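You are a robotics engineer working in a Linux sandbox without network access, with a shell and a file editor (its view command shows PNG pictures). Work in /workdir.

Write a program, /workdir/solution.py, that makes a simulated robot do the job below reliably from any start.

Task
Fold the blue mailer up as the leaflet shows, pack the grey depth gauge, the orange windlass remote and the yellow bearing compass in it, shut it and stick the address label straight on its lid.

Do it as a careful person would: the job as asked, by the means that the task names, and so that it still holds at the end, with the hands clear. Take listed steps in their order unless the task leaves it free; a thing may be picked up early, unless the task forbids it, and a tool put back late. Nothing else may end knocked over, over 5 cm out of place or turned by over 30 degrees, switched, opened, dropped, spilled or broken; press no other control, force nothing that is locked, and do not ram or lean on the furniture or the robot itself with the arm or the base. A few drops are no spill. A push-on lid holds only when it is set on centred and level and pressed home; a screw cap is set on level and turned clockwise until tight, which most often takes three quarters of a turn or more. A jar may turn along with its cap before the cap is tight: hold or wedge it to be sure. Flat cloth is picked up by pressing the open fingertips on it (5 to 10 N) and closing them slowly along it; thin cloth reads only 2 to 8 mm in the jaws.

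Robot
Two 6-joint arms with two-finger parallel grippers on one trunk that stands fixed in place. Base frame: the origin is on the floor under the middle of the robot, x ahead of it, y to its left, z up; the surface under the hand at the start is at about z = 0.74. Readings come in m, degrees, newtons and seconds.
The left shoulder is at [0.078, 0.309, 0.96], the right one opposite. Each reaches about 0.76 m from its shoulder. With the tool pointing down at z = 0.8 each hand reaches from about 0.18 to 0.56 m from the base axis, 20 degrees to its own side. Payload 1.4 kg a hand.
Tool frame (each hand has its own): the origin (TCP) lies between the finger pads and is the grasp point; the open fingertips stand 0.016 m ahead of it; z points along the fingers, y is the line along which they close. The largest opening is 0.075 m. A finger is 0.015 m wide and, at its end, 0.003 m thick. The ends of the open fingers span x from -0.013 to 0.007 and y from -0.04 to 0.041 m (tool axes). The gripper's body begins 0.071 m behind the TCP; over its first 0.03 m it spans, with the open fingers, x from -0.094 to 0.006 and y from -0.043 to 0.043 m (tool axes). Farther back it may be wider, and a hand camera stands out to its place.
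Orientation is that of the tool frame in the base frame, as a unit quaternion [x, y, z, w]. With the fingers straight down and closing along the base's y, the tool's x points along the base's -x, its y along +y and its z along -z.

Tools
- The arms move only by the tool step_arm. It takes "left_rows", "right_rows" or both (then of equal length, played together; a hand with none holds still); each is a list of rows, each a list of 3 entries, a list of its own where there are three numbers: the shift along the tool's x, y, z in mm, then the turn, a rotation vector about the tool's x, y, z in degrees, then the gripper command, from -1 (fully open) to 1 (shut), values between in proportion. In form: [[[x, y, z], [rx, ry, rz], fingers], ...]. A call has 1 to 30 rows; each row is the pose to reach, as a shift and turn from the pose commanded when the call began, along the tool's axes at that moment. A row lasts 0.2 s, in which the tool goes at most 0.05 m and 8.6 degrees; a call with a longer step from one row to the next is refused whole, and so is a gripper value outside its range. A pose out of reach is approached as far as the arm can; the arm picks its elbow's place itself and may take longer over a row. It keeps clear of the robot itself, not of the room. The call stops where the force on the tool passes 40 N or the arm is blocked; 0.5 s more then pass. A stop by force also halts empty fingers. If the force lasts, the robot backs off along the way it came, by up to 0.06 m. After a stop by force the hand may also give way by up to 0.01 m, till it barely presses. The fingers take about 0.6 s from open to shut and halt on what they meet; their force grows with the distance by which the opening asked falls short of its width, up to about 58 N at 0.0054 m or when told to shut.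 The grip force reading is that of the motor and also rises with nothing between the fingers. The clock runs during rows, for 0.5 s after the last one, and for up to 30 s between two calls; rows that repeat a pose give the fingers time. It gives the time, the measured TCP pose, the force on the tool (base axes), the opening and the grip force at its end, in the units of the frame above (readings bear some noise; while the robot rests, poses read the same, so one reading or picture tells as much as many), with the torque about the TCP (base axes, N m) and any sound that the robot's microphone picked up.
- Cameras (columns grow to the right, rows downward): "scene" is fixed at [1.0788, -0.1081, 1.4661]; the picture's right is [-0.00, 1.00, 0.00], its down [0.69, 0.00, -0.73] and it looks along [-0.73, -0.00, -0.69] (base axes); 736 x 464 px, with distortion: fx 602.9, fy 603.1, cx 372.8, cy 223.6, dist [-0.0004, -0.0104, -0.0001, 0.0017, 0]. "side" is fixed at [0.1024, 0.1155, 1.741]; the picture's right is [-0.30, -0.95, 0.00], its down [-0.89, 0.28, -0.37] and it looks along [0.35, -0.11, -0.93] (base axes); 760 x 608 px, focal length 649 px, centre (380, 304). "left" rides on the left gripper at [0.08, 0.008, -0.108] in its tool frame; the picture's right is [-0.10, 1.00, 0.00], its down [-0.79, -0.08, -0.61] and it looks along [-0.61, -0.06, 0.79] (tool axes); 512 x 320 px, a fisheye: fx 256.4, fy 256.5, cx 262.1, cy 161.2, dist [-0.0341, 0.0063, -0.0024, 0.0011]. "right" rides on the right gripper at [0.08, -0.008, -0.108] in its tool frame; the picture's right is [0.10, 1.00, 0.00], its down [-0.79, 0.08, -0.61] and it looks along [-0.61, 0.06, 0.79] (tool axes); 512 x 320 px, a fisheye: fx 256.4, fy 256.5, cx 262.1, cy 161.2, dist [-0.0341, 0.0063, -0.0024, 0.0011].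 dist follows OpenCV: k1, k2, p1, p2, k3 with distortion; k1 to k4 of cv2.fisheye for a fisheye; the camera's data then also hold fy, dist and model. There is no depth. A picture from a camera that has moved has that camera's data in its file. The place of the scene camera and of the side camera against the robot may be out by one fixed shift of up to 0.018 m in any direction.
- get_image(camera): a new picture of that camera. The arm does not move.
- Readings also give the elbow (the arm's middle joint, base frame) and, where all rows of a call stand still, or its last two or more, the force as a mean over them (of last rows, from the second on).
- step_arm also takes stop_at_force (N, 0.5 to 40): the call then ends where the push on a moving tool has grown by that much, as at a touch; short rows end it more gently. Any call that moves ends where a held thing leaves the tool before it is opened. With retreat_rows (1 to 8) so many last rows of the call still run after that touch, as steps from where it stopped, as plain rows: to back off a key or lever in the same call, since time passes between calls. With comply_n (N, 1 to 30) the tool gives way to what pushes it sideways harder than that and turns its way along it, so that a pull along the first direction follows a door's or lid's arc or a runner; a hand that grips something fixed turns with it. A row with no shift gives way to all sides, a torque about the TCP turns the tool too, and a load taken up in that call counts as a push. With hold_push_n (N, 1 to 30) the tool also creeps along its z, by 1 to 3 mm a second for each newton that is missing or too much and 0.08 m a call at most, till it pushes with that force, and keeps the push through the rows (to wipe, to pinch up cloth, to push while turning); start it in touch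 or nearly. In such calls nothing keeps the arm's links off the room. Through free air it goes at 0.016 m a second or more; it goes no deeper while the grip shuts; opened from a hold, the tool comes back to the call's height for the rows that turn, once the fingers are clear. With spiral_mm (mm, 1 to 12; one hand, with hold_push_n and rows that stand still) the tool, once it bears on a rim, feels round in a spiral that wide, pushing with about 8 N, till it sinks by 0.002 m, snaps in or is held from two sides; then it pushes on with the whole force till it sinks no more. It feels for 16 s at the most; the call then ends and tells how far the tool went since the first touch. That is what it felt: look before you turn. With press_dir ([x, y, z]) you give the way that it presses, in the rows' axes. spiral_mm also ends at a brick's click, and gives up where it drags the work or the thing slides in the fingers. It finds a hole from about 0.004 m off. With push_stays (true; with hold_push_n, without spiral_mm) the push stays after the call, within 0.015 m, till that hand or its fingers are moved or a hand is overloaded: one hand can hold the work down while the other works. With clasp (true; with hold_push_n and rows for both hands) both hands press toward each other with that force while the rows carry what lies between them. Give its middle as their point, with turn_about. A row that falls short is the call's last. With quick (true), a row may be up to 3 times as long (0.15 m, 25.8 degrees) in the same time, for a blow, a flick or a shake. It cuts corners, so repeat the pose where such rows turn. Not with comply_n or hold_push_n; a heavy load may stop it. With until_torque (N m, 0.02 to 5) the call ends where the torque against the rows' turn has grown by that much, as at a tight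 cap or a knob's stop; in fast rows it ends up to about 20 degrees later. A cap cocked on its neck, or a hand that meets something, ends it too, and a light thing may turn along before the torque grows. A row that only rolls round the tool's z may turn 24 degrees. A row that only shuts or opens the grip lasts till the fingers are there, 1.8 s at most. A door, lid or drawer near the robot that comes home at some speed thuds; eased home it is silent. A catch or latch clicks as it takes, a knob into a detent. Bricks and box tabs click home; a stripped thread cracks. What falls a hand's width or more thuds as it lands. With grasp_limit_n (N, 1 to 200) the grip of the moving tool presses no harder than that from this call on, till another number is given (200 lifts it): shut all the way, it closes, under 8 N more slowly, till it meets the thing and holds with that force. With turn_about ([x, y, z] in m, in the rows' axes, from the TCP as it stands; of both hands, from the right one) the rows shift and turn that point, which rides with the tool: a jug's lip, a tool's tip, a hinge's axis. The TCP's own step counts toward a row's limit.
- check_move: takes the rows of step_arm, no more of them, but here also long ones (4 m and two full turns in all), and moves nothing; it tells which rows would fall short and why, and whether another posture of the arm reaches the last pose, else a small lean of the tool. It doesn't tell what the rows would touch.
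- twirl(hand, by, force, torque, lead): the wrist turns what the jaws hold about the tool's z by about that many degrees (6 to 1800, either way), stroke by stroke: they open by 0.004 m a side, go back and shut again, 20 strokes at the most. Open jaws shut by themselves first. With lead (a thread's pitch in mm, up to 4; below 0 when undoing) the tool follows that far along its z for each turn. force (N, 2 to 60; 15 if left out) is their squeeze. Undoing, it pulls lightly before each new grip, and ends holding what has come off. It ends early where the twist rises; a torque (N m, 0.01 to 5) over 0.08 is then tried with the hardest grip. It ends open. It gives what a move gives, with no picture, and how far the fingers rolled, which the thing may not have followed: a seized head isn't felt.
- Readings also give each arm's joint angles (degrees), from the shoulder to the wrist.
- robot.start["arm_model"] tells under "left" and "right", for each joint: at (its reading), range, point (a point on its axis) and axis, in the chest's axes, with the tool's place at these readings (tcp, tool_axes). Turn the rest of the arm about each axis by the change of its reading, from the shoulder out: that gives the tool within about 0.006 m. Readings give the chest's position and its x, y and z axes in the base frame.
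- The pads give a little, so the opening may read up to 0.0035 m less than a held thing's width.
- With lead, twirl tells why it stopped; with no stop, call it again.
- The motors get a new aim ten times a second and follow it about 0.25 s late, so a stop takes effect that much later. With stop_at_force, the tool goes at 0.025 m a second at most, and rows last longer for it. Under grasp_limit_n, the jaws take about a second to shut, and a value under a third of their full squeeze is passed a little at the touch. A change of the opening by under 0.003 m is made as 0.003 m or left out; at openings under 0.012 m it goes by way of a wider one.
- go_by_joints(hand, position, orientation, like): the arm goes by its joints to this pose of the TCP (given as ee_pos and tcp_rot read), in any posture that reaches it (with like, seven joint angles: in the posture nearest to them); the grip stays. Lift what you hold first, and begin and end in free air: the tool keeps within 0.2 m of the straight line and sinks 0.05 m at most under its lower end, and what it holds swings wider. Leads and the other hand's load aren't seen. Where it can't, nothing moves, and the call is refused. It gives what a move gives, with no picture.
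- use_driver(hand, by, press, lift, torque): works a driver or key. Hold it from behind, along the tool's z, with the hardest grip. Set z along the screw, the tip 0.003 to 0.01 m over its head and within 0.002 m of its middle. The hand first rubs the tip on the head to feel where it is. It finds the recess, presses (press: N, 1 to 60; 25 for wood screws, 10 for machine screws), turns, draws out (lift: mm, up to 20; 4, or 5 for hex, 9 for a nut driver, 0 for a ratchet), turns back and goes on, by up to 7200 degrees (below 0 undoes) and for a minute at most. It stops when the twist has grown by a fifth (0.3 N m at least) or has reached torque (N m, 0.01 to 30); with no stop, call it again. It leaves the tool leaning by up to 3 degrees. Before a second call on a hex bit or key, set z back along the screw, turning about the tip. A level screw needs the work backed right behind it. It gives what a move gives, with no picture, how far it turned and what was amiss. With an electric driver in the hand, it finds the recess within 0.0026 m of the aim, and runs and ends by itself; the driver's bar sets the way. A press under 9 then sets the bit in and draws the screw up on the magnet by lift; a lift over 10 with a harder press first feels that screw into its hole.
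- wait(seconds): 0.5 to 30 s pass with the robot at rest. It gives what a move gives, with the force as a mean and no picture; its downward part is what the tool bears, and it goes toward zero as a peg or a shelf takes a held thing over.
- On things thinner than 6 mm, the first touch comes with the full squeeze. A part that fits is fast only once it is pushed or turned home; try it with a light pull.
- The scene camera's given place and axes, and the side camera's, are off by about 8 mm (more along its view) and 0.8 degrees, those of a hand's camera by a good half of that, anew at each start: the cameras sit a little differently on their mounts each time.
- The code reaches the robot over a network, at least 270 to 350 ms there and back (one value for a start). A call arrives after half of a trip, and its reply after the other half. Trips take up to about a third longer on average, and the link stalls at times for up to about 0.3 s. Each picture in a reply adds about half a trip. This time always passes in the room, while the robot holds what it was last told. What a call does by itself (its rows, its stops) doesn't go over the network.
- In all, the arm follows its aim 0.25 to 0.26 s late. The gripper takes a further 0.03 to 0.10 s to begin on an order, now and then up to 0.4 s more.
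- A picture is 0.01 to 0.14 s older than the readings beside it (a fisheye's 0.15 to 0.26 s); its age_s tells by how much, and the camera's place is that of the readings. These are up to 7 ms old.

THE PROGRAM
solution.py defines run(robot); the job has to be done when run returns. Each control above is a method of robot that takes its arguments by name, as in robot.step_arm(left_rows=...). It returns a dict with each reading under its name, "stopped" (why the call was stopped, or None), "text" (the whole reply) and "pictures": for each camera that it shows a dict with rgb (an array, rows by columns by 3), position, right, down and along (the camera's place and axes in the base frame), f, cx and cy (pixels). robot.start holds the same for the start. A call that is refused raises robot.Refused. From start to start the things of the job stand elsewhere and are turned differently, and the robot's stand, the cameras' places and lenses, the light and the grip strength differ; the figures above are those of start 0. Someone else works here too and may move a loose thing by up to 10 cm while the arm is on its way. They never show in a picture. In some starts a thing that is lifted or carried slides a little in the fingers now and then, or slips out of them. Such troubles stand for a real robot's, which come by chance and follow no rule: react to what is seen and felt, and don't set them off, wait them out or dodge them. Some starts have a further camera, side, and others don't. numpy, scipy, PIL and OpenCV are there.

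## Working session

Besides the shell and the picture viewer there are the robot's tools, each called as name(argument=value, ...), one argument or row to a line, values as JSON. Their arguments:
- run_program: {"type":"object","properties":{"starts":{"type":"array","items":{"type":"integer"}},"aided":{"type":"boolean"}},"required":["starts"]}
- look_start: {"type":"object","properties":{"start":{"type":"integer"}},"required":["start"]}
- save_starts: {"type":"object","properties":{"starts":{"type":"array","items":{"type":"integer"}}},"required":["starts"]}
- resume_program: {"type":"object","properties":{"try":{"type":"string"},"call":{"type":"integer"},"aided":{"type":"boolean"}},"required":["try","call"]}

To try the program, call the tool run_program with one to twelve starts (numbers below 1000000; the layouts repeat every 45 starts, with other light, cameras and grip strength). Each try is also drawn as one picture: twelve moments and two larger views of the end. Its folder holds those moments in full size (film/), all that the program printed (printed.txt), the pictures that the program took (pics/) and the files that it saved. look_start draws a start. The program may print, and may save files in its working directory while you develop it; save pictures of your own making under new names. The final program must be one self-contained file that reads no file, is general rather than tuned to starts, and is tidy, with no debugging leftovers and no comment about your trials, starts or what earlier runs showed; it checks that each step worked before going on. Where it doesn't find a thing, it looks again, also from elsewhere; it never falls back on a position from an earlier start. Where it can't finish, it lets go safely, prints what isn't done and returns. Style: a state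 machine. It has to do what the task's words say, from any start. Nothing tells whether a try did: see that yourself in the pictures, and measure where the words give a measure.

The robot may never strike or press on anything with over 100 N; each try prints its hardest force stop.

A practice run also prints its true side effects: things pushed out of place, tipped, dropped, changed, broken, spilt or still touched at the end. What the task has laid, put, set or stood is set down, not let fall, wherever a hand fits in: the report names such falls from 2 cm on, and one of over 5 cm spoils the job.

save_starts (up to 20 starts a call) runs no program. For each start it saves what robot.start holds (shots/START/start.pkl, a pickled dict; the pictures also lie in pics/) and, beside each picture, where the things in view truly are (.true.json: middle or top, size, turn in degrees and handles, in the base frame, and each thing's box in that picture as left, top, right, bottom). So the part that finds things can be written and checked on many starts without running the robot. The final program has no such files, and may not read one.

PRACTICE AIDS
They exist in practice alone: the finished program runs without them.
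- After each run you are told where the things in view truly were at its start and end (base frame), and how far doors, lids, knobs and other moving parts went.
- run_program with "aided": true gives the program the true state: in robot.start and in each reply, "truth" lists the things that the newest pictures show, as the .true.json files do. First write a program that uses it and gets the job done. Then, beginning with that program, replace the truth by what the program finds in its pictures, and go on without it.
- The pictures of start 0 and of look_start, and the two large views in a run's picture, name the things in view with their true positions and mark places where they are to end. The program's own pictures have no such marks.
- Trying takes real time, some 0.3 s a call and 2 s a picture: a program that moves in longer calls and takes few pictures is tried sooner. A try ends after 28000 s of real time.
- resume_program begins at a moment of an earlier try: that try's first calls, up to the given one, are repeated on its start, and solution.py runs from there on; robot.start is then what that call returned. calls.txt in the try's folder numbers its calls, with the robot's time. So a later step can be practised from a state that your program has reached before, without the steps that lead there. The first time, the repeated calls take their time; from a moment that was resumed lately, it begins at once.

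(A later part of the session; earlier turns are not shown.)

```bash
cd /workdir/dev; cat p42_room.py p50_work.py
```

```text
# ---------------------------------------------------------------- keeping clear
# Margins are scaled so that 0 is a touch or a limit and 1 is comfortable.

BERTH = np.r_[np.clip(0.25 * (TIP - SHUT_HAND[:, 2]), 0.004, 0.012), np.full(sum(len(b) for _, b in ARM), 0.015)]
FINGERS, FINGERTIPS = np.flatnonzero(JAW), np.flatnonzero(SHUT_HAND[:, 2] > 0.005)
FAR = 0.03


def nearby(columns, corners):
    """The indices of the balls, given as rows of x, y, z and radius, that may be near the hull of the corners."""
    low, high = corners.min(0) - FAR, corners.max(0) + FAR
    near = np.flatnonzero(columns[2] - columns[3] < high[2])
    for k in (1, 0):
        near = near[abs(columns[k, near] - (low[k] + high[k]) / 2) - columns[3, near] < (high[k] - low[k]) / 2]
    return near


def clearance(balls, others):
    """The least gap between each of a stack of sets of balls and one other set."""
    if others.ndim > 2:
        return ball_gap(balls, others)
    columns = balls.reshape(-1, 4).T.astype(np.float32, order='C')
    gaps = np.full(columns.shape[1], 2 * FAR)
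    for radius in np.unique(others[:, 3]):
        centres = others[others[:, 3] == radius, :3].astype(np.float32)
        near = nearby(columns, np.vstack([centres - radius, centres + radius]))
        own = columns.take(near, 1)
        squares = (np.c_[-2 * centres, (centres ** 2).sum(1)] @ np.vstack([own[:3], np.ones_like(own[0])])).min(0)
        gaps[near] = np.minimum(gaps[near], np.sqrt(abs(squares + (own[:3] ** 2).sum(0))) - radius - own[3])
    return gaps.reshape(balls.shape[:-1]).min(-1)


def card_gaps(balls, frames, spared=()):
    """For each ball the gap to the nearest panel; the panels that are spared do not count for the fingers."""
    columns, corners = balls.reshape(-1, 4).T.copy(), carry(frames[LOOP_PANEL], LOOP_PLACE)
    gaps, index = np.full(columns.shape[1], FAR), nearby(columns, corners)
    columns, finger = columns.take(index, 1), index % balls.shape[-2] < len(FINGERS)
    for k, (name, m, bounds) in enumerate(zip(NAMES, frames, BOUNDS)):
        near = nearby(columns, corners[LOOP_PANEL == k])
        near = near[~finger[near]] if name in spared else near
        local = m[:3, :3].T @ (columns[:3].take(near, 1) - m[:3, 3:])
        beside, above = (bounds[:, :2] @ local[:2] - bounds[:, 2:]).max(0), abs(local[2] - CARD / 2) - CARD / 2
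        gap = np.hypot(np.maximum(beside, 0), np.maximum(above, 0)) - columns[3, near]
        gaps[index[near]] = np.minimum(gaps[index[near]], gap)
    return gaps.reshape(balls.shape[:-1])


class Posture:
    """An arm at some true joint angles: where it is, and where the robot's own guard takes it to be."""

    def __init__(self, arm, joints, opening, load=0, held=None):
        aim = arm.reading_at(joints) + load
        frames = arm.true.frames(joints)
        self.margin = (joint_margin(aim) - 1.5) / 10
        self.balls, self.told = arm_balls(frames, opening), arm_balls(arm.nominal.frames(aim), opening)
        self.held = None if held is None else moved_balls(frames[..., 6, :, :], held)

    def margin_to(self, other):
        gap = np.minimum(clearance(self.balls, other.balls) - 0.002, clearance(self.told, other.told) - 0.007)
        if self.held is not None:
            gap = np.minimum(gap, clearance(self.held, other.balls))
        return gap / 0.015


class Room:
    """What the arms must keep clear of: the table, the robot itself, and boxes around the things on the table."""

    def __init__(self):
        self.boxes = {}

    def add(self, name, place, half):
        corners = np.array([(x, y, z) for x in (-1, 1) for y in (-1, 1) for z in (-1, 1)]) * half
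        self.boxes[name] = (inverse(place), np.array(half), carry(place, corners))

    def remove(self, *names):
        for name in names:
            self.boxes.pop(name, None)

    def gaps(self, balls):
        """For each ball the gap to the nearest box."""
        flat = balls.reshape(-1, 4)
        columns, gaps = flat.T.copy(), np.minimum(box_gaps(flat, *BASE), FAR)
        for back, half, corners in self.boxes.values():
            near = nearby(columns, corners)
            gaps[near] = np.minimum(gaps[near], box_gaps(moved_balls(back, flat[near]), (0, 0, 0), half))
        return gaps.reshape(balls.shape[:-1])

    def margins(self, posture, card, other, touch=(), moved=np.eye(4)):
        """[..., 6]: margins to the joints' ends, the robot, the other arm, the things, the table and the (moved) card."""
        balls, told = posture.balls, posture.told[..., :HAND, :]
        own = np.minimum(box_gaps(told, *BASE), box_gaps(told, *TRUNK)).min(-1)
        own = np.minimum(own, ball_gap(told, posture.told[..., HAND:HAND + 6, :])) - 0.007
        things, table = self.gaps(balls) - 0.002, balls[..., 2] - balls[..., 3] - TABLE
        panels = card_gaps(moved_balls(inverse(moved), balls), card, touch)
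        if touch:
            table[..., FINGERTIPS] = panels[..., FINGERTIPS] = 1
        things, table, panels = ((gaps / BERTH).min(-1) for gaps in (things, table, panels))
        if posture.held is not None:
            held = posture.held
            things = np.minimum(things, self.gaps(held).min(-1) / 0.012)
            table = np.minimum(table, (held[..., 2] - held[..., 3] - TABLE).min(-1) / 0.012)
            panels = np.minimum(panels, card_gaps(held, card).min(-1) / 0.012)
        return vector(posture.margin, own / 0.012, 2 if other is None else posture.margin_to(other), things, table, panels)

    def route(self, arm, end, opening, card, other, held=None):
        """True joint angles to go through from where the arm is to end, or None."""
        def margin(joints):
            return self.margins(Posture(arm, joints, opening, held=held), card, other)[..., 1:].min(-1)

        ends = np.array([arm.joints_at(arm.goal), end])
        end_poses, end_margins = arm.true.tool(ends), margin(ends) - 0.15

        def clear(a, b):
            joints = np.linspace(a, b, int(abs(b - a).sum() / 2.5) + 3)
            way, angle = apart(arm.true.tool(joints)[:, None], end_poses)
            return (margin(joints) > np.minimum((end_margins + 12 * way + 0.01 * angle).min(1), 1.3)).all()

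        if clear(*ends):
            return [end]
        random = np.random.default_rng(0)
        trees = [[[ends[0]]], [[end]]]
        for attempt in range(400):
            own, facing = trees[attempt % 2], trees[1 - attempt % 2]
            branch = own[int(random.random() ** 2 * len(own))]
            pose = arm.true.tool(branch[-1])
            way = unit(random.normal(size=3) * min(1.0, attempt / 20) + Z - pose[:3, 2]) * random.uniform(0.03, 0.2)
            joints, stretch = arm.true.solve(shift(*way) @ pose)
            if len(branch) > 1:
                joints[3:] += random.random() ** 2 * (facing[0][0] - joints)[3:]
            joints = np.clip(joints, JOINT_LOW + 10, JOINT_HIGH - 10)
            if stretch < 3 or not clear(branch[-1], joints):
                continue
            own.append(branch + [joints])
            for far in sorted(facing, key=lambda b: abs(b[-1] - joints).sum())[:3]:
                if clear(joints, far[-1]):
                    path = own[-1] + far[::-1]
                    return (path[::-1] if attempt % 2 else path)[1:]
        return None


def optimise(rate, low, high, random, count=240, rounds=5):
    """The best of many tries within the bounds; rate gives the score of each row of a stack of them."""
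    low, high = np.array(low, float), np.array(high, float)
    tries = random.uniform(low, high, (2 * count, len(low)))
    scores = rate(tries)
    for k in range(rounds):
        best = np.argsort(-scores)[:max(4, 30 >> k)]
        noise = random.normal(size=(count, len(low))) * (high - low) * 0.16 * 0.65 ** k
        new = np.clip(tries[random.choice(best, count)] + noise * (random.random(noise.shape) < 0.7), low, high)
        tries, scores = np.vstack([tries[best], new]), np.r_[scores[best], rate(new)]
    return tries[scores.argmax()], scores.max()


# ---------------------------------------------------------------- moving about and watching the mailer

def level_doubt(place, metres, degrees):
    return free_twists(place[:3, 3], (metres, metres, 0), (0, 0, degrees))


def merit(margins, liking):
    least = margins.min(-1)
    return np.minimum(least, 0.9) + 0.3 * np.clip(margins, -3, 1.6).mean(-1) + liking * np.clip(least + 0.5, 0, 1)


class Manoeuvre:
    """Named lists of steps, and further margins and a liking by which to choose among such manoeuvres.

    snug is by how much less than the usual margin it may come near the card.
    """

    def __init__(self, margins=(), liking=0.0, snug=0.0, **parts):
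        self.parts, self.margins, self.liking, self.snug = parts, margins, liking, snug

    def __getitem__(self, name):
        return self.parts[name]

    @property
    def steps(self):
        """The steps that are to be checked for room."""
        return [step for part in self.parts.values() for step in part if step.card is not None]


class Errand:
    """What a hand is to do: build makes the manoeuvre from numbers within bounds, for the things as then known."""

    def __init__(self, hand, build, bounds, numbers=None, margin=None):
        self.hand, self.build, self.bounds, self.numbers, self.margin = hand, build, bounds, numbers, margin

    def __call__(self):
        return self.build(*self.numbers)


class Workplace:
    """The robot, the room and the mailer as they are known, and the ways to move among them and look again."""

    def __init__(self, robot):
        self.motion = Motion(robot)
        self.arms = self.motion.arms
        self.eyes = Eyes(self.motion)
        self.room = Room()
        self.random = np.random.default_rng(0)
        self.mailer = None
        self.locked = []  # the side walls whose tabs are home

    def posture(self, hand):
        arm = self.arms[hand]
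        return Posture(arm, arm.joints_at(arm.goal), max(arm.opening, arm.grip), arm.load)

    def sweep(self, errand, around=None):
        """All the room that an arm takes on an errand, as one posture; or else only so much room around its fingers."""
        arm, steps = self.arms[errand.hand], errand().steps
        posture = Posture(arm, np.array([arm.true.solve(step.pose)[0] for step in steps]),
                          np.array([step.opening for step in steps]))
        keep = [0] if around else np.r_[0:len(FINGERS):3, len(FINGERS):posture.balls.shape[1]]
        posture.balls, posture.told = (balls[:, keep].reshape(-1, 4) + (0, 0, 0, around or 0) for balls in (posture.balls, posture.told))
        return posture

    def margins(self, hand, manoeuvre, other=None, moved=np.eye(4)):
        """[try, margin]: the least margins of a stack of manoeuvres, were they moved along with the mailer."""
        arm, steps = self.arms[hand], [step.moved(moved) for step in manoeuvre.steps]
        solved = [arm.true.solve(step.pose) for step in steps]
        reach = np.min([np.minimum(joint_margin(joints) + 4, stretch - 3) for joints, stretch in solved], 0) / 10
        least = np.full(reach.shape + (6,), 2.0)
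        least[:, 0] = reach
        near = reach >= min(0, np.median(reach))
        least[~near, 1:], moved = -3, np.broadcast_to(moved, reach.shape + (4, 4))[near]
        for step, (joints, _) in zip(steps, solved):
            load = step.yielding(arm.true.frames(joints))
            posture = Posture(arm, joints[near], np.broadcast_to(step.opening, reach.shape)[near], load[near])
            least[near] = np.minimum(least[near], self.room.margins(posture, step.card.frames(), other, step.touch, moved))
        least[:, 5] += manoeuvre.snug
        return np.column_stack([least] + [np.broadcast_to(margin, reach.shape) for margin in manoeuvre.margins])

    def plan(self, errand, other=None):
        """The errand with its best numbers and its least margin; other is the posture to keep clear of."""
        def rate(tries):
            manoeuvre = errand.build(*tries.T)
            return merit(self.margins(errand.hand, manoeuvre, other), manoeuvre.liking)

        best = optimise(rate, *zip(*errand.bounds), self.random)[0]
        return Errand(errand.hand, errand.build, errand.bounds, best,
                      self.margins(errand.hand, errand.build(*best[:, None]), other).min())

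    def travel(self, hand, pose, opening, held=None, settle=True):
        """Takes a hand through free air to a pose; held is what it carries, as balls in the tool's frame."""
        arm = self.arms[hand]
        if arm.adrift:
            self.motion.anchor(hand)
        if arm.grip > opening + 0.01:
            self.motion.move(hand, Step(arm.meant, opening))
        way, angle = apart(arm.meant, pose)
        if way > 0.12 or angle > 25:
            arm.seen = np.zeros(6)
        route = self.room.route(arm, arm.true.solve(pose)[0], max(opening, arm.opening), self.mailer.frames(),
                                self.posture(OTHER[hand]), held)
        if route is None:
            raise Setback(f'no free way for the {hand} hand')
        self.motion.move(hand, [Step(arm.true.tool(joints), opening) for joints in route])
        if settle:
            self.motion.settle([hand])

    @staticmethod
    def berth(hand):
        """Where a hand waits, its camera toward the mailer."""
        return frame(leaning(-70 * SIDE[hand], 0, -10), (0.31, 0.36 * SIDE[hand], 0.97))

    def parked(self, hand):
        return Posture(self.arms[hand], self.arms[hand].true.solve(self.berth(hand))[0], OPEN)

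    def park(self, hand):
        arm = self.arms[hand]
        if apart(arm.meant, self.berth(hand))[0] > 0.02:
            self.travel(hand, self.berth(hand), arm.grip if arm.grip > 0.005 else 0.02, settle=False)

    def gaze(self, hand, point, worth):
        """A view from where a hand's camera looks at a point, if there is room; worth rates the views that it could have."""
        arm, opening = self.arms[hand], 0.02
        yaw, about_x, about_y, distance, off = self.random.uniform((-180, -50, -50, 0.19, 12), (180, 50, 40, 0.36, 42), (2000, 5)).T
        rotation = leaning(yaw, about_x, about_y)
        way = turned(rotation, turned(turn(Y, -off), Z))
        poses = tool_at(rotation, point - scaled(way, distance), CAMERA)
        margins = self.margins(hand, Manoeuvre(hover=[Step(poses, opening, card=self.mailer)]), self.posture(OTHER[hand])).min(1)
        poses = poses[(margins > 1.2) & (way[:, 2] < -0.4)][:50]
        if len(poses):
            ways = abs(arm.true.solve(poses)[0] - arm.joints).sum(1)
            best = np.argmax([worth(view) for view in self.eyes.imagine(hand, poses, opening)] * (1 - ways / 1500))
            self.travel(hand, poses[best], opening, settle=False)
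        return self.eyes.view(hand)

    def behold(self, hand, point, bearing=-Z, radius=0.05):
        """A free view of what lies round a point, if it can be along the given bearing."""
        card, ring = self.mailer.frames(), point + 0.005 * Z + radius * np.vstack([turned(turn(Z, np.arange(0, 360, 45)), X), 0 * X])

        def worth(view):
            seen = view.shows(view.project(ring), 20) & ~view.hidden(ring) & (first_hits(card, view.eye, ring)[0] > 0.995)
            return (2 + unit(point - view.eye) @ bearing) * (0.1 + seen.mean())

        return self.gaze(hand, point, worth)

    def look(self, views, metres=0.003, degrees=1.0, doubts=(), ranges=()):
        """Fits the mailer to the views. It is taken to be that near to where it was, and its folds within their doubts;
        but it may have been moved farther, and the folds that have ranges may be anywhere within them."""
        fast = [name for side in self.locked for name in wall_parts(side) + ears_of(side) + ['front', 'back']]
        doubts = dict.fromkeys(NAMES[1:], 0.7) | dict.fromkeys(fast, 0.0) | dict.fromkeys(ranges, 7) | dict(doubts)

        def fitted(mailer, wider=1.0):
            return Fit(mailer, views, level_doubt(mailer.place, wider * metres, wider * degrees), doubts)

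        fit = fitted(self.mailer)
        if fit.quality < 0.6:
            other = fitted(seek(views, self.mailer, 0.12, 40, {}, self.random), 2)
            fit = other if other.quality > fit.quality + 0.1 else fit

        def better(other):
            """Whether another fit matches clearly more edges and covers no less of the blue."""
            return other.score > fit.score + 20 and np.diff(coverage(views, [fit.mailer, other.mailer]))[0] > -0.0002

        if len(ranges) > 1 and not all(fit.shows(name) for name in ranges):
            other = fitted(seek(views, fit.mailer, 0.003, 1, ranges, self.random))
            fit = other if better(other) else fit
        for name, (low, high) in dict(ranges).items():
            for angle in np.linspace(low + 4, high - 4, 2 + int((high - low) / 22)):
                if abs(angle - fit.mailer.folds[name]) > 9:
                    other = fitted(fit.mailer.folded({name: angle}))
                    if other.shows(name) and low - 5 < other.mailer.folds[name] < high + 5 and better(other):
                        fit = other
        if fit.quality < 0.35:
            raise Setback('the mailer is not where it was')
        self.eyes.learn(fit)
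        self.mailer = fit.mailer.folded({name: self.mailer.folds[name] for name in ranges if not fit.shows(name)})
        return fit

    def measure(self, hands, ranges):
        """Finds the angles of creases within their ranges, from further places where the first views do not tell."""
        views = self.eyes.views(hands[0], 'scene')
        for attempt in range(2 + len(ranges)):
            fit = self.look(views, 0.005, 2, ranges=ranges)
            unclear = [name for name in ranges if not fit.shows(name)]
            if not unclear or attempt > len(ranges):
                return unclear
            name, frames = unclear[attempt % len(unclear)], self.mailer.frames()
            flap = Flap(self.mailer, name)
            views.append(self.gaze(hands[attempt % len(hands)], flap.point(flap.middle, flap.length / 2), lambda view: (
                insight(view, frames, name) * min(min(size(view.eye - old.eye), 0.15) for old in views))))

    def sights_of(self, hand, count):
        """Joint angles from which a hand's camera looks at the blank."""
        yaw, about_x, about_y, u, v, height = self.random.uniform(
            (-180, -45, -40, -0.08, -0.06, 0.18), (180, 45, 35, 0.16, 0.14, 0.3), (60 * count, 6)).T
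        rotation = leaning(yaw, about_x, about_y)
        gaze = turned(rotation, (-0.61, 0, 0.79))
        eye = carry(self.mailer.place, vector(u, SIDE[hand] * v, 0)) + scaled(gaze, height / gaze[:, 2])
        joints, stretch = self.arms[hand].true.solve(tool_at(rotation, eye, CAMERA))
        good = (gaze[:, 2] < -0.6) & (rotation[:, 2, 2] < -0.6) & (np.minimum(joint_margin(joints), stretch) > 8)
        return joints[good][:count]

    def next_sights(self, seen):
        """For both hands at once: the sights most unlike those so far that a straight move leads to."""
        card, choices = self.mailer.frames(), []
        starts = {hand: arm.joints_at(arm.goal) for hand, arm in self.arms.items()}
        for pair in zip(*(self.sights_of(hand, 400) for hand in SIDE)):
            ends = dict(zip(SIDE, pair))
            postures = {hand: Posture(self.arms[hand], np.linspace(starts[hand], ends[hand], 16), OPEN) for hand in SIDE}
            margins = np.min([self.room.margins(postures[hand], card, postures[OTHER[hand]])[:, 1:].min(1)
                              for hand in SIDE], 0)
            if margins[-1] > 1.6 and margins.min() > min(1.6, margins[0] - 0.1):
                novelty = sum(min([80.0] + [size(ends[hand] - old[hand]) for old in seen]) for hand in SIDE)
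                choices.append((novelty - 0.25 * max(abs(ends[hand] - starts[hand]).sum() for hand in SIDE), ends))
                if len(choices) == 6:
                    break
        if not choices:
            raise Setback('no free place to look at the blank from')
        return max(choices, key=lambda choice: choice[0])[1]

    def find_blank(self):
        """Finds the flat blank with the fixed cameras, and keeps the hands well away from what stands round it."""
        views = self.eyes.views(*self.eyes.fixed)
        place = search(views, BLANK, TABLE, 0.006, 4)[0]
        fit = Fit(Mailer(place), views, level_doubt(place, 0.012, 2.5), {})
        if fit.quality < 0.35:
            raise Setback('the flat mailer is not to be seen')
        self.mailer, middle = fit.mailer, on_table(spot_of(fit.mailer.place) * (1, 1, 0))
        self.room.add('leaflet', middle @ shift(0.32, 0, 0) @ LEAFLET_BOX, (0.1, 0.35, 0.16))
        self.room.add('board', middle, (0.5, 0.2, 0.015))
        self.room.add('basket', middle @ shift(0.15, 0.5, 0), (0.35, 0.32, 0.1))
        self.room.add('feeder', middle @ shift(0.15, -0.42, 0), (0.35, 0.26, 0.09))

    def calibrate(self):
        """Looks at the flat blank from many sides with both hands, to learn where the hands truly are."""
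        before, seen, views = self.eyes.view('scene'), [], []
        for _ in range(8):
            seen.append(self.next_sights(seen))
            try:
                self.motion.play({hand: [Step(arm.true.tool(seen[-1][hand]), OPEN)] * 2 for hand, arm in self.arms.items()},
                                 speed=0.035)
            except Setback:
                for hand in SIDE:
                    self.motion.anchor(hand)
            views += self.eyes.views(*SIDE)
        for hand in SIDE:
            self.park(hand)
        views += self.eyes.views(*self.eyes.fixed)
        first, after = Fit(self.mailer, [before], np.zeros((6, 0)), {}, rounds=11).views[0], copy.copy(self.eyes.last['scene'])
        after.pose, after.slack = first.pose, first.slack[:, :0]
        fit = Fit(self.mailer, [after], level_doubt(self.mailer.place, 0.02, 4), {}, rounds=11)
        way, angle = apart(self.mailer.place, fit.mailer.place)
        if len(fit.matched) > 30 and (way > 0.005 or angle > 1.5 or fit.quality < 0.35):
            raise Setback('the blank has moved')
        self.mailer = Mailer(self.eyes.calibrate(self.mailer.place, views + [before]))
```

```bash
cd /workdir/dev; cat p25_view.py p45_eyes.py; cat lib.py
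```

```text
# ---------------------------------------------------------------- pictures

COLOURS = {'wood': (0.27, -0.3), 'green': (-0.31, -0.13), 'blue': (-0.4, 0.35), 'teal': (-0.7, 0.12),
           'orange': (0.66, -0.76), 'yellow': (0.17, -1.1), 'grey': (-0.03, -0.02)}
SHADES = list(COLOURS) + ['dark', 'white', 'unseen']


class View:
    """A picture, its lens and the place of its camera."""

    def __init__(self, picture):
        self.rgb = np.asarray(picture['rgb'])
        self.size = np.array(self.rgb.shape[1::-1])
        self.focal = np.array([picture['f'], picture.get('fy') or picture['f']], float)
        self.centre = np.array([picture['cx'], picture['cy']], float)
        self.fisheye = picture.get('model') == 'fisheye'
        self.dist = np.zeros(5) if picture.get('dist') is None else np.array(picture['dist'], float)
        u, _, vt = np.linalg.svd(np.array([picture['right'], picture['down'], picture['along']], float).T)
        self.pose = frame(u @ vt, picture['position'])
        self.slack = np.zeros((6, 0))
        self.robot = np.zeros((0, 4))
        self.mask = np.zeros(self.rgb.shape[:2], np.uint8)
        self.smooth = cv2.GaussianBlur(self.rgb.astype(np.float32), (0, 0), 0.7)
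        red, green, blue = np.moveaxis(self.smooth, 2, 0)
        self.blueness = (blue - red) / (blue + red + 20)
        self.light = np.log(red + green + blue + 30)
        self.shades = None

    @property
    def eye(self):
        return self.pose[:3, 3]

    def lens(self, local):
        """Pixels of points that are given in the camera's own frame."""
        x, y, z = np.moveaxis(local, -1, 0)
        k = self.dist
        if self.fisheye:
            r = np.hypot(x, y) + 1e-12
            t = np.minimum(np.arctan2(r, z), 1.6)
            s = t * (1 + t ** 2 * (k[0] + t ** 2 * (k[1] + t ** 2 * (k[2] + t ** 2 * k[3])))) / r
            x, y = x * s, y * s
        else:
            x, y = x / np.maximum(z, 0.01), y / np.maximum(z, 0.01)
            r2 = np.minimum(x * x + y * y, 1.0)
            s = 1 + r2 * (k[0] + r2 * (k[1] + r2 * k[4]))
            x, y = (x * s + 2 * k[2] * x * y + k[3] * (r2 + 2 * x * x),
                    y * s + 2 * k[3] * x * y + k[2] * (r2 + 2 * y * y))
        return np.stack([x, y], -1) * self.focal + self.centre

    def project(self, points):
        return self.lens((np.asarray(points, float) - self.eye) @ self.pose[:3, :3])

    def shows(self, pixels, margin=3):
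        inside = ((pixels > margin) & (pixels < self.size - 1 - margin)).all(-1)
        x, y = np.moveaxis(np.clip(pixels, 0, self.size - 1).round().astype(int), -1, 0)
        return inside & (self.mask[y, x] == 0)

    def sample(self, image, pixels):
        pixels = pixels.astype(np.float32)
        return cv2.remap(image, pixels[..., 0], pixels[..., 1], cv2.INTER_LINEAR, borderMode=cv2.BORDER_REPLICATE)

    def hidden(self, points):
        """Whether the robot's arms or base stand between the camera and these points."""
        rays = points - self.eye
        length = np.linalg.norm(rays, axis=1)
        rays = rays / length[:, None]
        balls = self.robot[:, :3] - self.eye
        along = rays @ balls.T
        miss = (balls ** 2).sum(1) - along ** 2
        blocked = ((miss < self.robot[:, 3] ** 2) & (along > 0) & (along < length[:, None])).any(1)
        ends = (np.array([BASE[0] - BASE[1], BASE[0] + BASE[1]]) - self.eye)[:, None] / (rays + 1e-12)
        enter, leave = ends.min(0).max(1), ends.max(0).min(1)
        return blocked | ((enter < leave) & (enter > 0) & (enter < length))

    def classify(self):
        """For each pixel the index of its shade; COLOURS holds the logarithms of red and of blue over green."""
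        tint = np.log((self.smooth[..., ::2] + 8) / (self.smooth[..., 1:2] + 8))
        shades = np.argmin([size(tint - colour) for colour in COLOURS.values()], 0)
        grey, level = shades == SHADES.index('grey'), self.smooth.mean(2)
        shades[grey & (level < 125)], shades[grey & (level > 180)] = SHADES.index('dark'), SHADES.index('white')
        unseen, local = self.mask.copy(), (self.robot[:, :3] - self.eye) @ self.pose[:3, :3]
        for centre, radius in zip(local, self.robot[:, 3]):
            if centre[2] > radius:
                cv2.circle(unseen, self.lens(centre).round().astype(int), int(self.focal[0] * radius / size(centre)), 1, -1)
        return np.where(unseen, SHADES.index('unseen'), shades)

    def evidence(self, own, other):
        """For each pixel: 1 where it has one of the own shades, -1 where it has one of the other ones, else 0."""
        if self.shades is None:
            self.shades = self.classify()
        return np.array([-1 if shade in other else shade in own for shade in SHADES], np.float32)[self.shades]

    def from_above(self, image, height, xs, ys):
        """The image as it lies on a level plane; 0 where the view does not show the plane."""
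        grid = vector(xs[:, None], ys, height)
        pixels = self.project(grid)
        return self.sample(image, pixels) * (self.shows(pixels) & ((grid - self.eye) @ self.pose[:3, 2] > 0.02))


# ---------------------------------------------------------------- looking

def own_hand_mask(view, tool, opening):
    """Where a hand camera's picture shows the hand itself."""
    finger = np.array([(0.007, 0, 0.016), (0.007, 0.003, 0.016), (-0.005, 0, 0.016), (-0.005, 0.003, 0.016),
                       (0.007, 0.007, -0.018), (0.007, 0.022, -0.055), (0.007, 0.022, -0.068), (0.007, 0, -0.068),
                       (-0.05, 0, -0.033), (-0.094, 0, -0.05), (-0.094, 0, -0.068)]) + (0, opening / 2, 0)
    palm = np.array([(x, y, z) for x in (-0.094, 0.008) for y in (-0.05, 0, 0.05) for z in (-0.062, -0.1)])
    mask = np.zeros(view.size[::-1], np.uint8)
    for part in (finger, finger * (1, -1, 1), palm):
        cv2.fillConvexPoly(mask, cv2.convexHull(view.project(carry(tool, part)).round().astype(np.int32)), 1)
    return cv2.dilate(mask, np.ones((7, 7), np.uint8))


def rim_mask(view):
    """The black corners of a fisheye's picture."""
    rim = cv2.morphologyEx((view.smooth.max(2) < 14).astype(np.uint8), cv2.MORPH_OPEN, np.ones((5, 5), np.uint8))
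    rim[:, 70:-70] = 0
    return cv2.dilate(rim, np.ones((7, 7), np.uint8))


class Eyes:
    """Takes pictures with the cameras' corrected places, and calibrates the arms and cameras on the flat blank."""

    ERROR_DOUBT = np.array([(1, 1, 1, 3, 2.5, 2.5), (0, 0.05, 0.12, 0.2, 0.2, 0)])
    STAND_DOUBT = np.array([0.01, 0.008, 0.006, 0.01, 0.02, 0.001])
    MOUNT_DOUBT = np.array([0.004, 0.004, 0.008, 0.007, 0.007, 0.007])

    def __init__(self, motion):
        self.robot, self.arms = motion.robot, motion.arms
        self.fixed = {name: None for name in self.robot.start['pictures'] if name not in SIDE}
        self.calibrated, self.last = False, {}

    def arms_before(self, camera):
        margin = (0, 0, 0, 0.008 if self.calibrated else 0.02)
        return np.vstack([arm_balls(arm.true.frames(arm.joints), arm.opening) + margin
                          for hand, arm in self.arms.items() if hand != camera])

    def views(self, *cameras):
        return [self.view(camera) for camera in cameras]

    def view(self, camera):
        view = self.last[camera] = View(self.robot.get_image(camera=camera)['pictures'][camera])
        view.camera, view.robot = camera, self.arms_before(camera)
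        if camera in SIDE:
            arm = self.arms[camera]
            arm.seen = np.zeros(6)
            view.reading = arm.reading
            view.nominal = inverse(arm.nominal.tool(arm.reading)) @ view.pose
            view.pose = arm.pose @ view.nominal @ arm.mount
            view.mask = own_hand_mask(view, arm.pose, arm.opening) | rim_mask(view)
            view.slack = (joint_twists(arm.true.frames(arm.joints)).T * np.radians(SLACK) if self.calibrated
                          else free_twists(view.eye, 0.012, 3))
        elif self.fixed[camera] is None:
            view.slack = free_twists(view.eye, 0.008, 0.6)
        else:
            view.pose, view.slack = self.fixed[camera], free_twists(view.eye, 0.001, 0.1)
        return view

    def imagine(self, hand, tools, opening):
        """The views, but for their pictures, that a hand's camera would have at these poses of the tool."""
        views, robot = [copy.copy(self.last[hand]) for _ in tools], self.arms_before(hand)
        for view, tool in zip(views, tools):
            view.pose, view.robot = tool @ view.nominal @ self.arms[hand].mount, robot
            view.mask = own_hand_mask(view, tool, opening) if view is views[0] else views[0].mask
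        return views

    def learn(self, fit):
        """Keeps what a fit shows of where each hand is."""
        for k, view in enumerate(fit.views):
            if view.camera in SIDE and abs(view.reading - self.arms[view.camera].reading).max() < 0.5:
                self.arms[view.camera].seen = SLACK * fit.x[fit.part(2 + k)]

    def calibrate(self, place, views):
        """Finds the joints' errors, the cameras' places and the blank's place, which it returns."""
        sights, fits = [], [Fit(Mailer(place), [view], np.zeros((6, 0)), {}, rounds=11) for view in views]
        views = [fit.views[0] for fit in fits]
        for view, fit in zip(views, fits):
            if view.camera in SIDE and fit.quality > 0.5:
                doubt = view.slack @ np.linalg.inv(fit.information[-6:, -6:] + np.eye(6)) @ view.slack.T
                frames = self.arms[view.camera].nominal.frames(view.reading)
                slack = joint_twists(frames).T * np.radians(SLACK)
                whiten = np.linalg.inv(np.linalg.cholesky(doubt + slack @ slack.T))
                sights.append((view, np.array([np.ones(6), gravity_torque(frames)]), whiten))

        def unpack(x):
            arms = {hand: (part[:12].reshape(2, 6) * self.ERROR_DOUBT + (0 * SAG, SAG),
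                           Linkage(hand, small_motion(part[12:18] * self.STAND_DOUBT)),
                           small_motion(part[18:] * self.MOUNT_DOUBT))
                    for hand, part in zip(SIDE, x[3:].reshape(2, 24))}
            return place @ frame(turn(Z, x[2]), (0.01 * x[0], 0.01 * x[1], 0)) @ inverse(place), arms

        def misfits(x):
            moved, arms = unpack(x)
            rows = []
            for view, terms, whiten in sights:
                errors, linkage, mount = arms[view.camera]
                camera = linkage.tool(view.reading + (errors * terms).sum(0)) @ view.nominal @ mount
                seen = moved @ view.pose
                off = rotvec(seen[:3, :3] @ camera[:3, :3].T)
                rows.append(whiten @ np.r_[seen[:3, 3] - camera[:3, 3] - cross(off, camera[:3, 3]), off])
            return np.array(rows)

        if len(sights) < 10:
            raise Setback('too few of the views show the blank')
        x, weights = np.zeros(51), np.ones((len(sights), 1))
        for _ in range(4):
            x = least_squares(lambda x: np.r_[(misfits(x) * weights).ravel(), x], x, max_nfev=6, x_scale=1.0).x
            sizes = np.sqrt((misfits(x) ** 2).mean(1))
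            weights = 1 / np.sqrt(1 + (sizes[:, None] / 1.5) ** 4)
        good = [view.camera for (view, _, _), misfit in zip(sights, sizes) if misfit < 2]
        if min(good.count(hand) for hand in SIDE) < 5:
            raise Setback('the views of the blank do not agree')
        moved, arms = unpack(x)
        for hand, arm in self.arms.items():
            arm.errors, arm.true, arm.mount = arms[hand]
        for fit in sorted(fits, key=lambda fit: fit.score):
            if fit.views[0].camera in self.fixed:
                self.fixed[fit.views[0].camera] = moved @ fit.views[0].pose
        self.calibrated = True
        return moved @ place
from util import *
import time
for f in sorted(glob.glob('/workdir/dev/p[0-7][0-9]_*.py'))+['/workdir/dev/x_dev.py']: exec(compile(open(f).read(),f,'exec'))
def true_mailer(T):
    m=[t for t in T if t['name']=='blue mailer'][0]
    return Mailer(frame(turn(Z,m['yaw']+90),(m['centre'][0],m['centre'][1],0.74)),{SHORT(t['name']):t['now'] for t in T if 'now' in t})
def overlay(view,mailer,scale=1,im=None):
    im=cv2.resize(view.rgb,None,fx=scale,fy=scale,interpolation=cv2.INTER_CUBIC) if im is None else im
    i,p,o,b=visible_edges(view,mailer.frames())
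    for a,bb in zip((view.project(p)+0.5)*scale-0.5,b): cv2.circle(im,tuple(int(v) for v in a.round()),0 if scale<2 else 1,(255,0,255) if bb else (255,255,0),-1)
    return im
def tile(ims,n,name='a'):
    h=max(i.shape[0] for i in ims); w=max(i.shape[1] for i in ims)
    ims=[np.pad(i,((0,h-i.shape[0]),(0,w-i.shape[1]),(0,0))) for i in ims]
    while len(ims)%n: ims.append(0*ims[0])
    save(name,np.vstack([np.hstack(ims[j:j+n]) for j in range(0,len(ims),n)]))
def draw(steps,axes=(0,2),scale=1100,W=300,H=330,centre=(0.02,0.13),every=1):
    ims=[]
    for s in steps[::every]:
        if s.card is None: continue
        im=np.full((H,W,3),255,np.uint8); B=inverse(s.card.place)
        px=lambda p:np.stack([(p[...,axes[0]]-centre[0])*scale+W/2,H/2-(p[...,axes[1]]-centre[1])*scale],-1).round().astype(np.int32)
        for n,m in zip(NAMES,s.card.frames()):
            o=PANELS[n][3]; cv2.polylines(im,[px(carry(B@m,vector(o[:,0],o[:,1],CARD/2)))],True,(0,0,255) if n in s.touch else(160,160,220),1)
        for b in moved_balls(B@s.pose,SHUT_HAND+scaled(JAW,s.opening)[...,None]*(0,.5,0,0)): cv2.circle(im,tuple(int(v) for v in px(b)),max(1,int(b[3]*scale)),(60,60,60),1)
        a=carry(B,s.at); cv2.line(im,tuple(int(v) for v in px(a)),tuple(int(v) for v in px(a+turned(B,s.force)*0.01)),(255,0,0),2)
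        cv2.putText(im,'%.0f'%(1000*s.opening),(3,14),0,0.5,(0,0,0),1); ims.append(im)
    return ims
def folder(run): return sorted(glob.glob('/workdir/runs/%s*'%run),key=len)[0]
class Replay:
    start={}; truth={}; fresh={}; n=0
    def __init__(s,pics): s.pics=pics
    def get_image(s,camera): return dict(pictures={camera:s.pics[camera]})
def logs(run):
    L=pickle.load(open(folder(run)+'/log.pkl','rb'))
    F=sorted((f for f in glob.glob(folder(run)+'/pics/*.png') if not os.path.basename(f).startswith('000')),key=lambda f:int(os.path.basename(f).split('_')[0]))
    G=[l for l in L if 'cam' in l]
    if len(F)!=len(G): print('pics',len(F),'log',len(G))
    for l,f in zip(G[::-1],F[::-1]): l['run']=run; l['file']=f
    return L
def picture(l): return l.get('pic') or loadpic(l['file'])
def replay(l):
    j=thaw(l['state'],Replay({l['cam']:picture(l)})); j.eyes.__dict__.setdefault('last',{}); return j,j.eyes.view(l['cam'])
def worst(j,h,M,n=3,other=None):
    a=j.arms[h]; R=[]
    for part,steps in M.parts.items():
        for k,s in enumerate(steps):
            if s.card is None: continue
            q=a.true.solve(s.pose)[0]; Q=Posture(a,q[None],np.array([s.opening]),s.yielding(a.true.frames(q))[None]); m=j.room.margins(Q,s.card.frames(),other,s.touch)[0]
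            R.append((round(float(m.min()),2),part,k,m.round(1).tolist(),q.round().tolist()))
    for r in sorted(R)[:n]: print('   ',*r)
```

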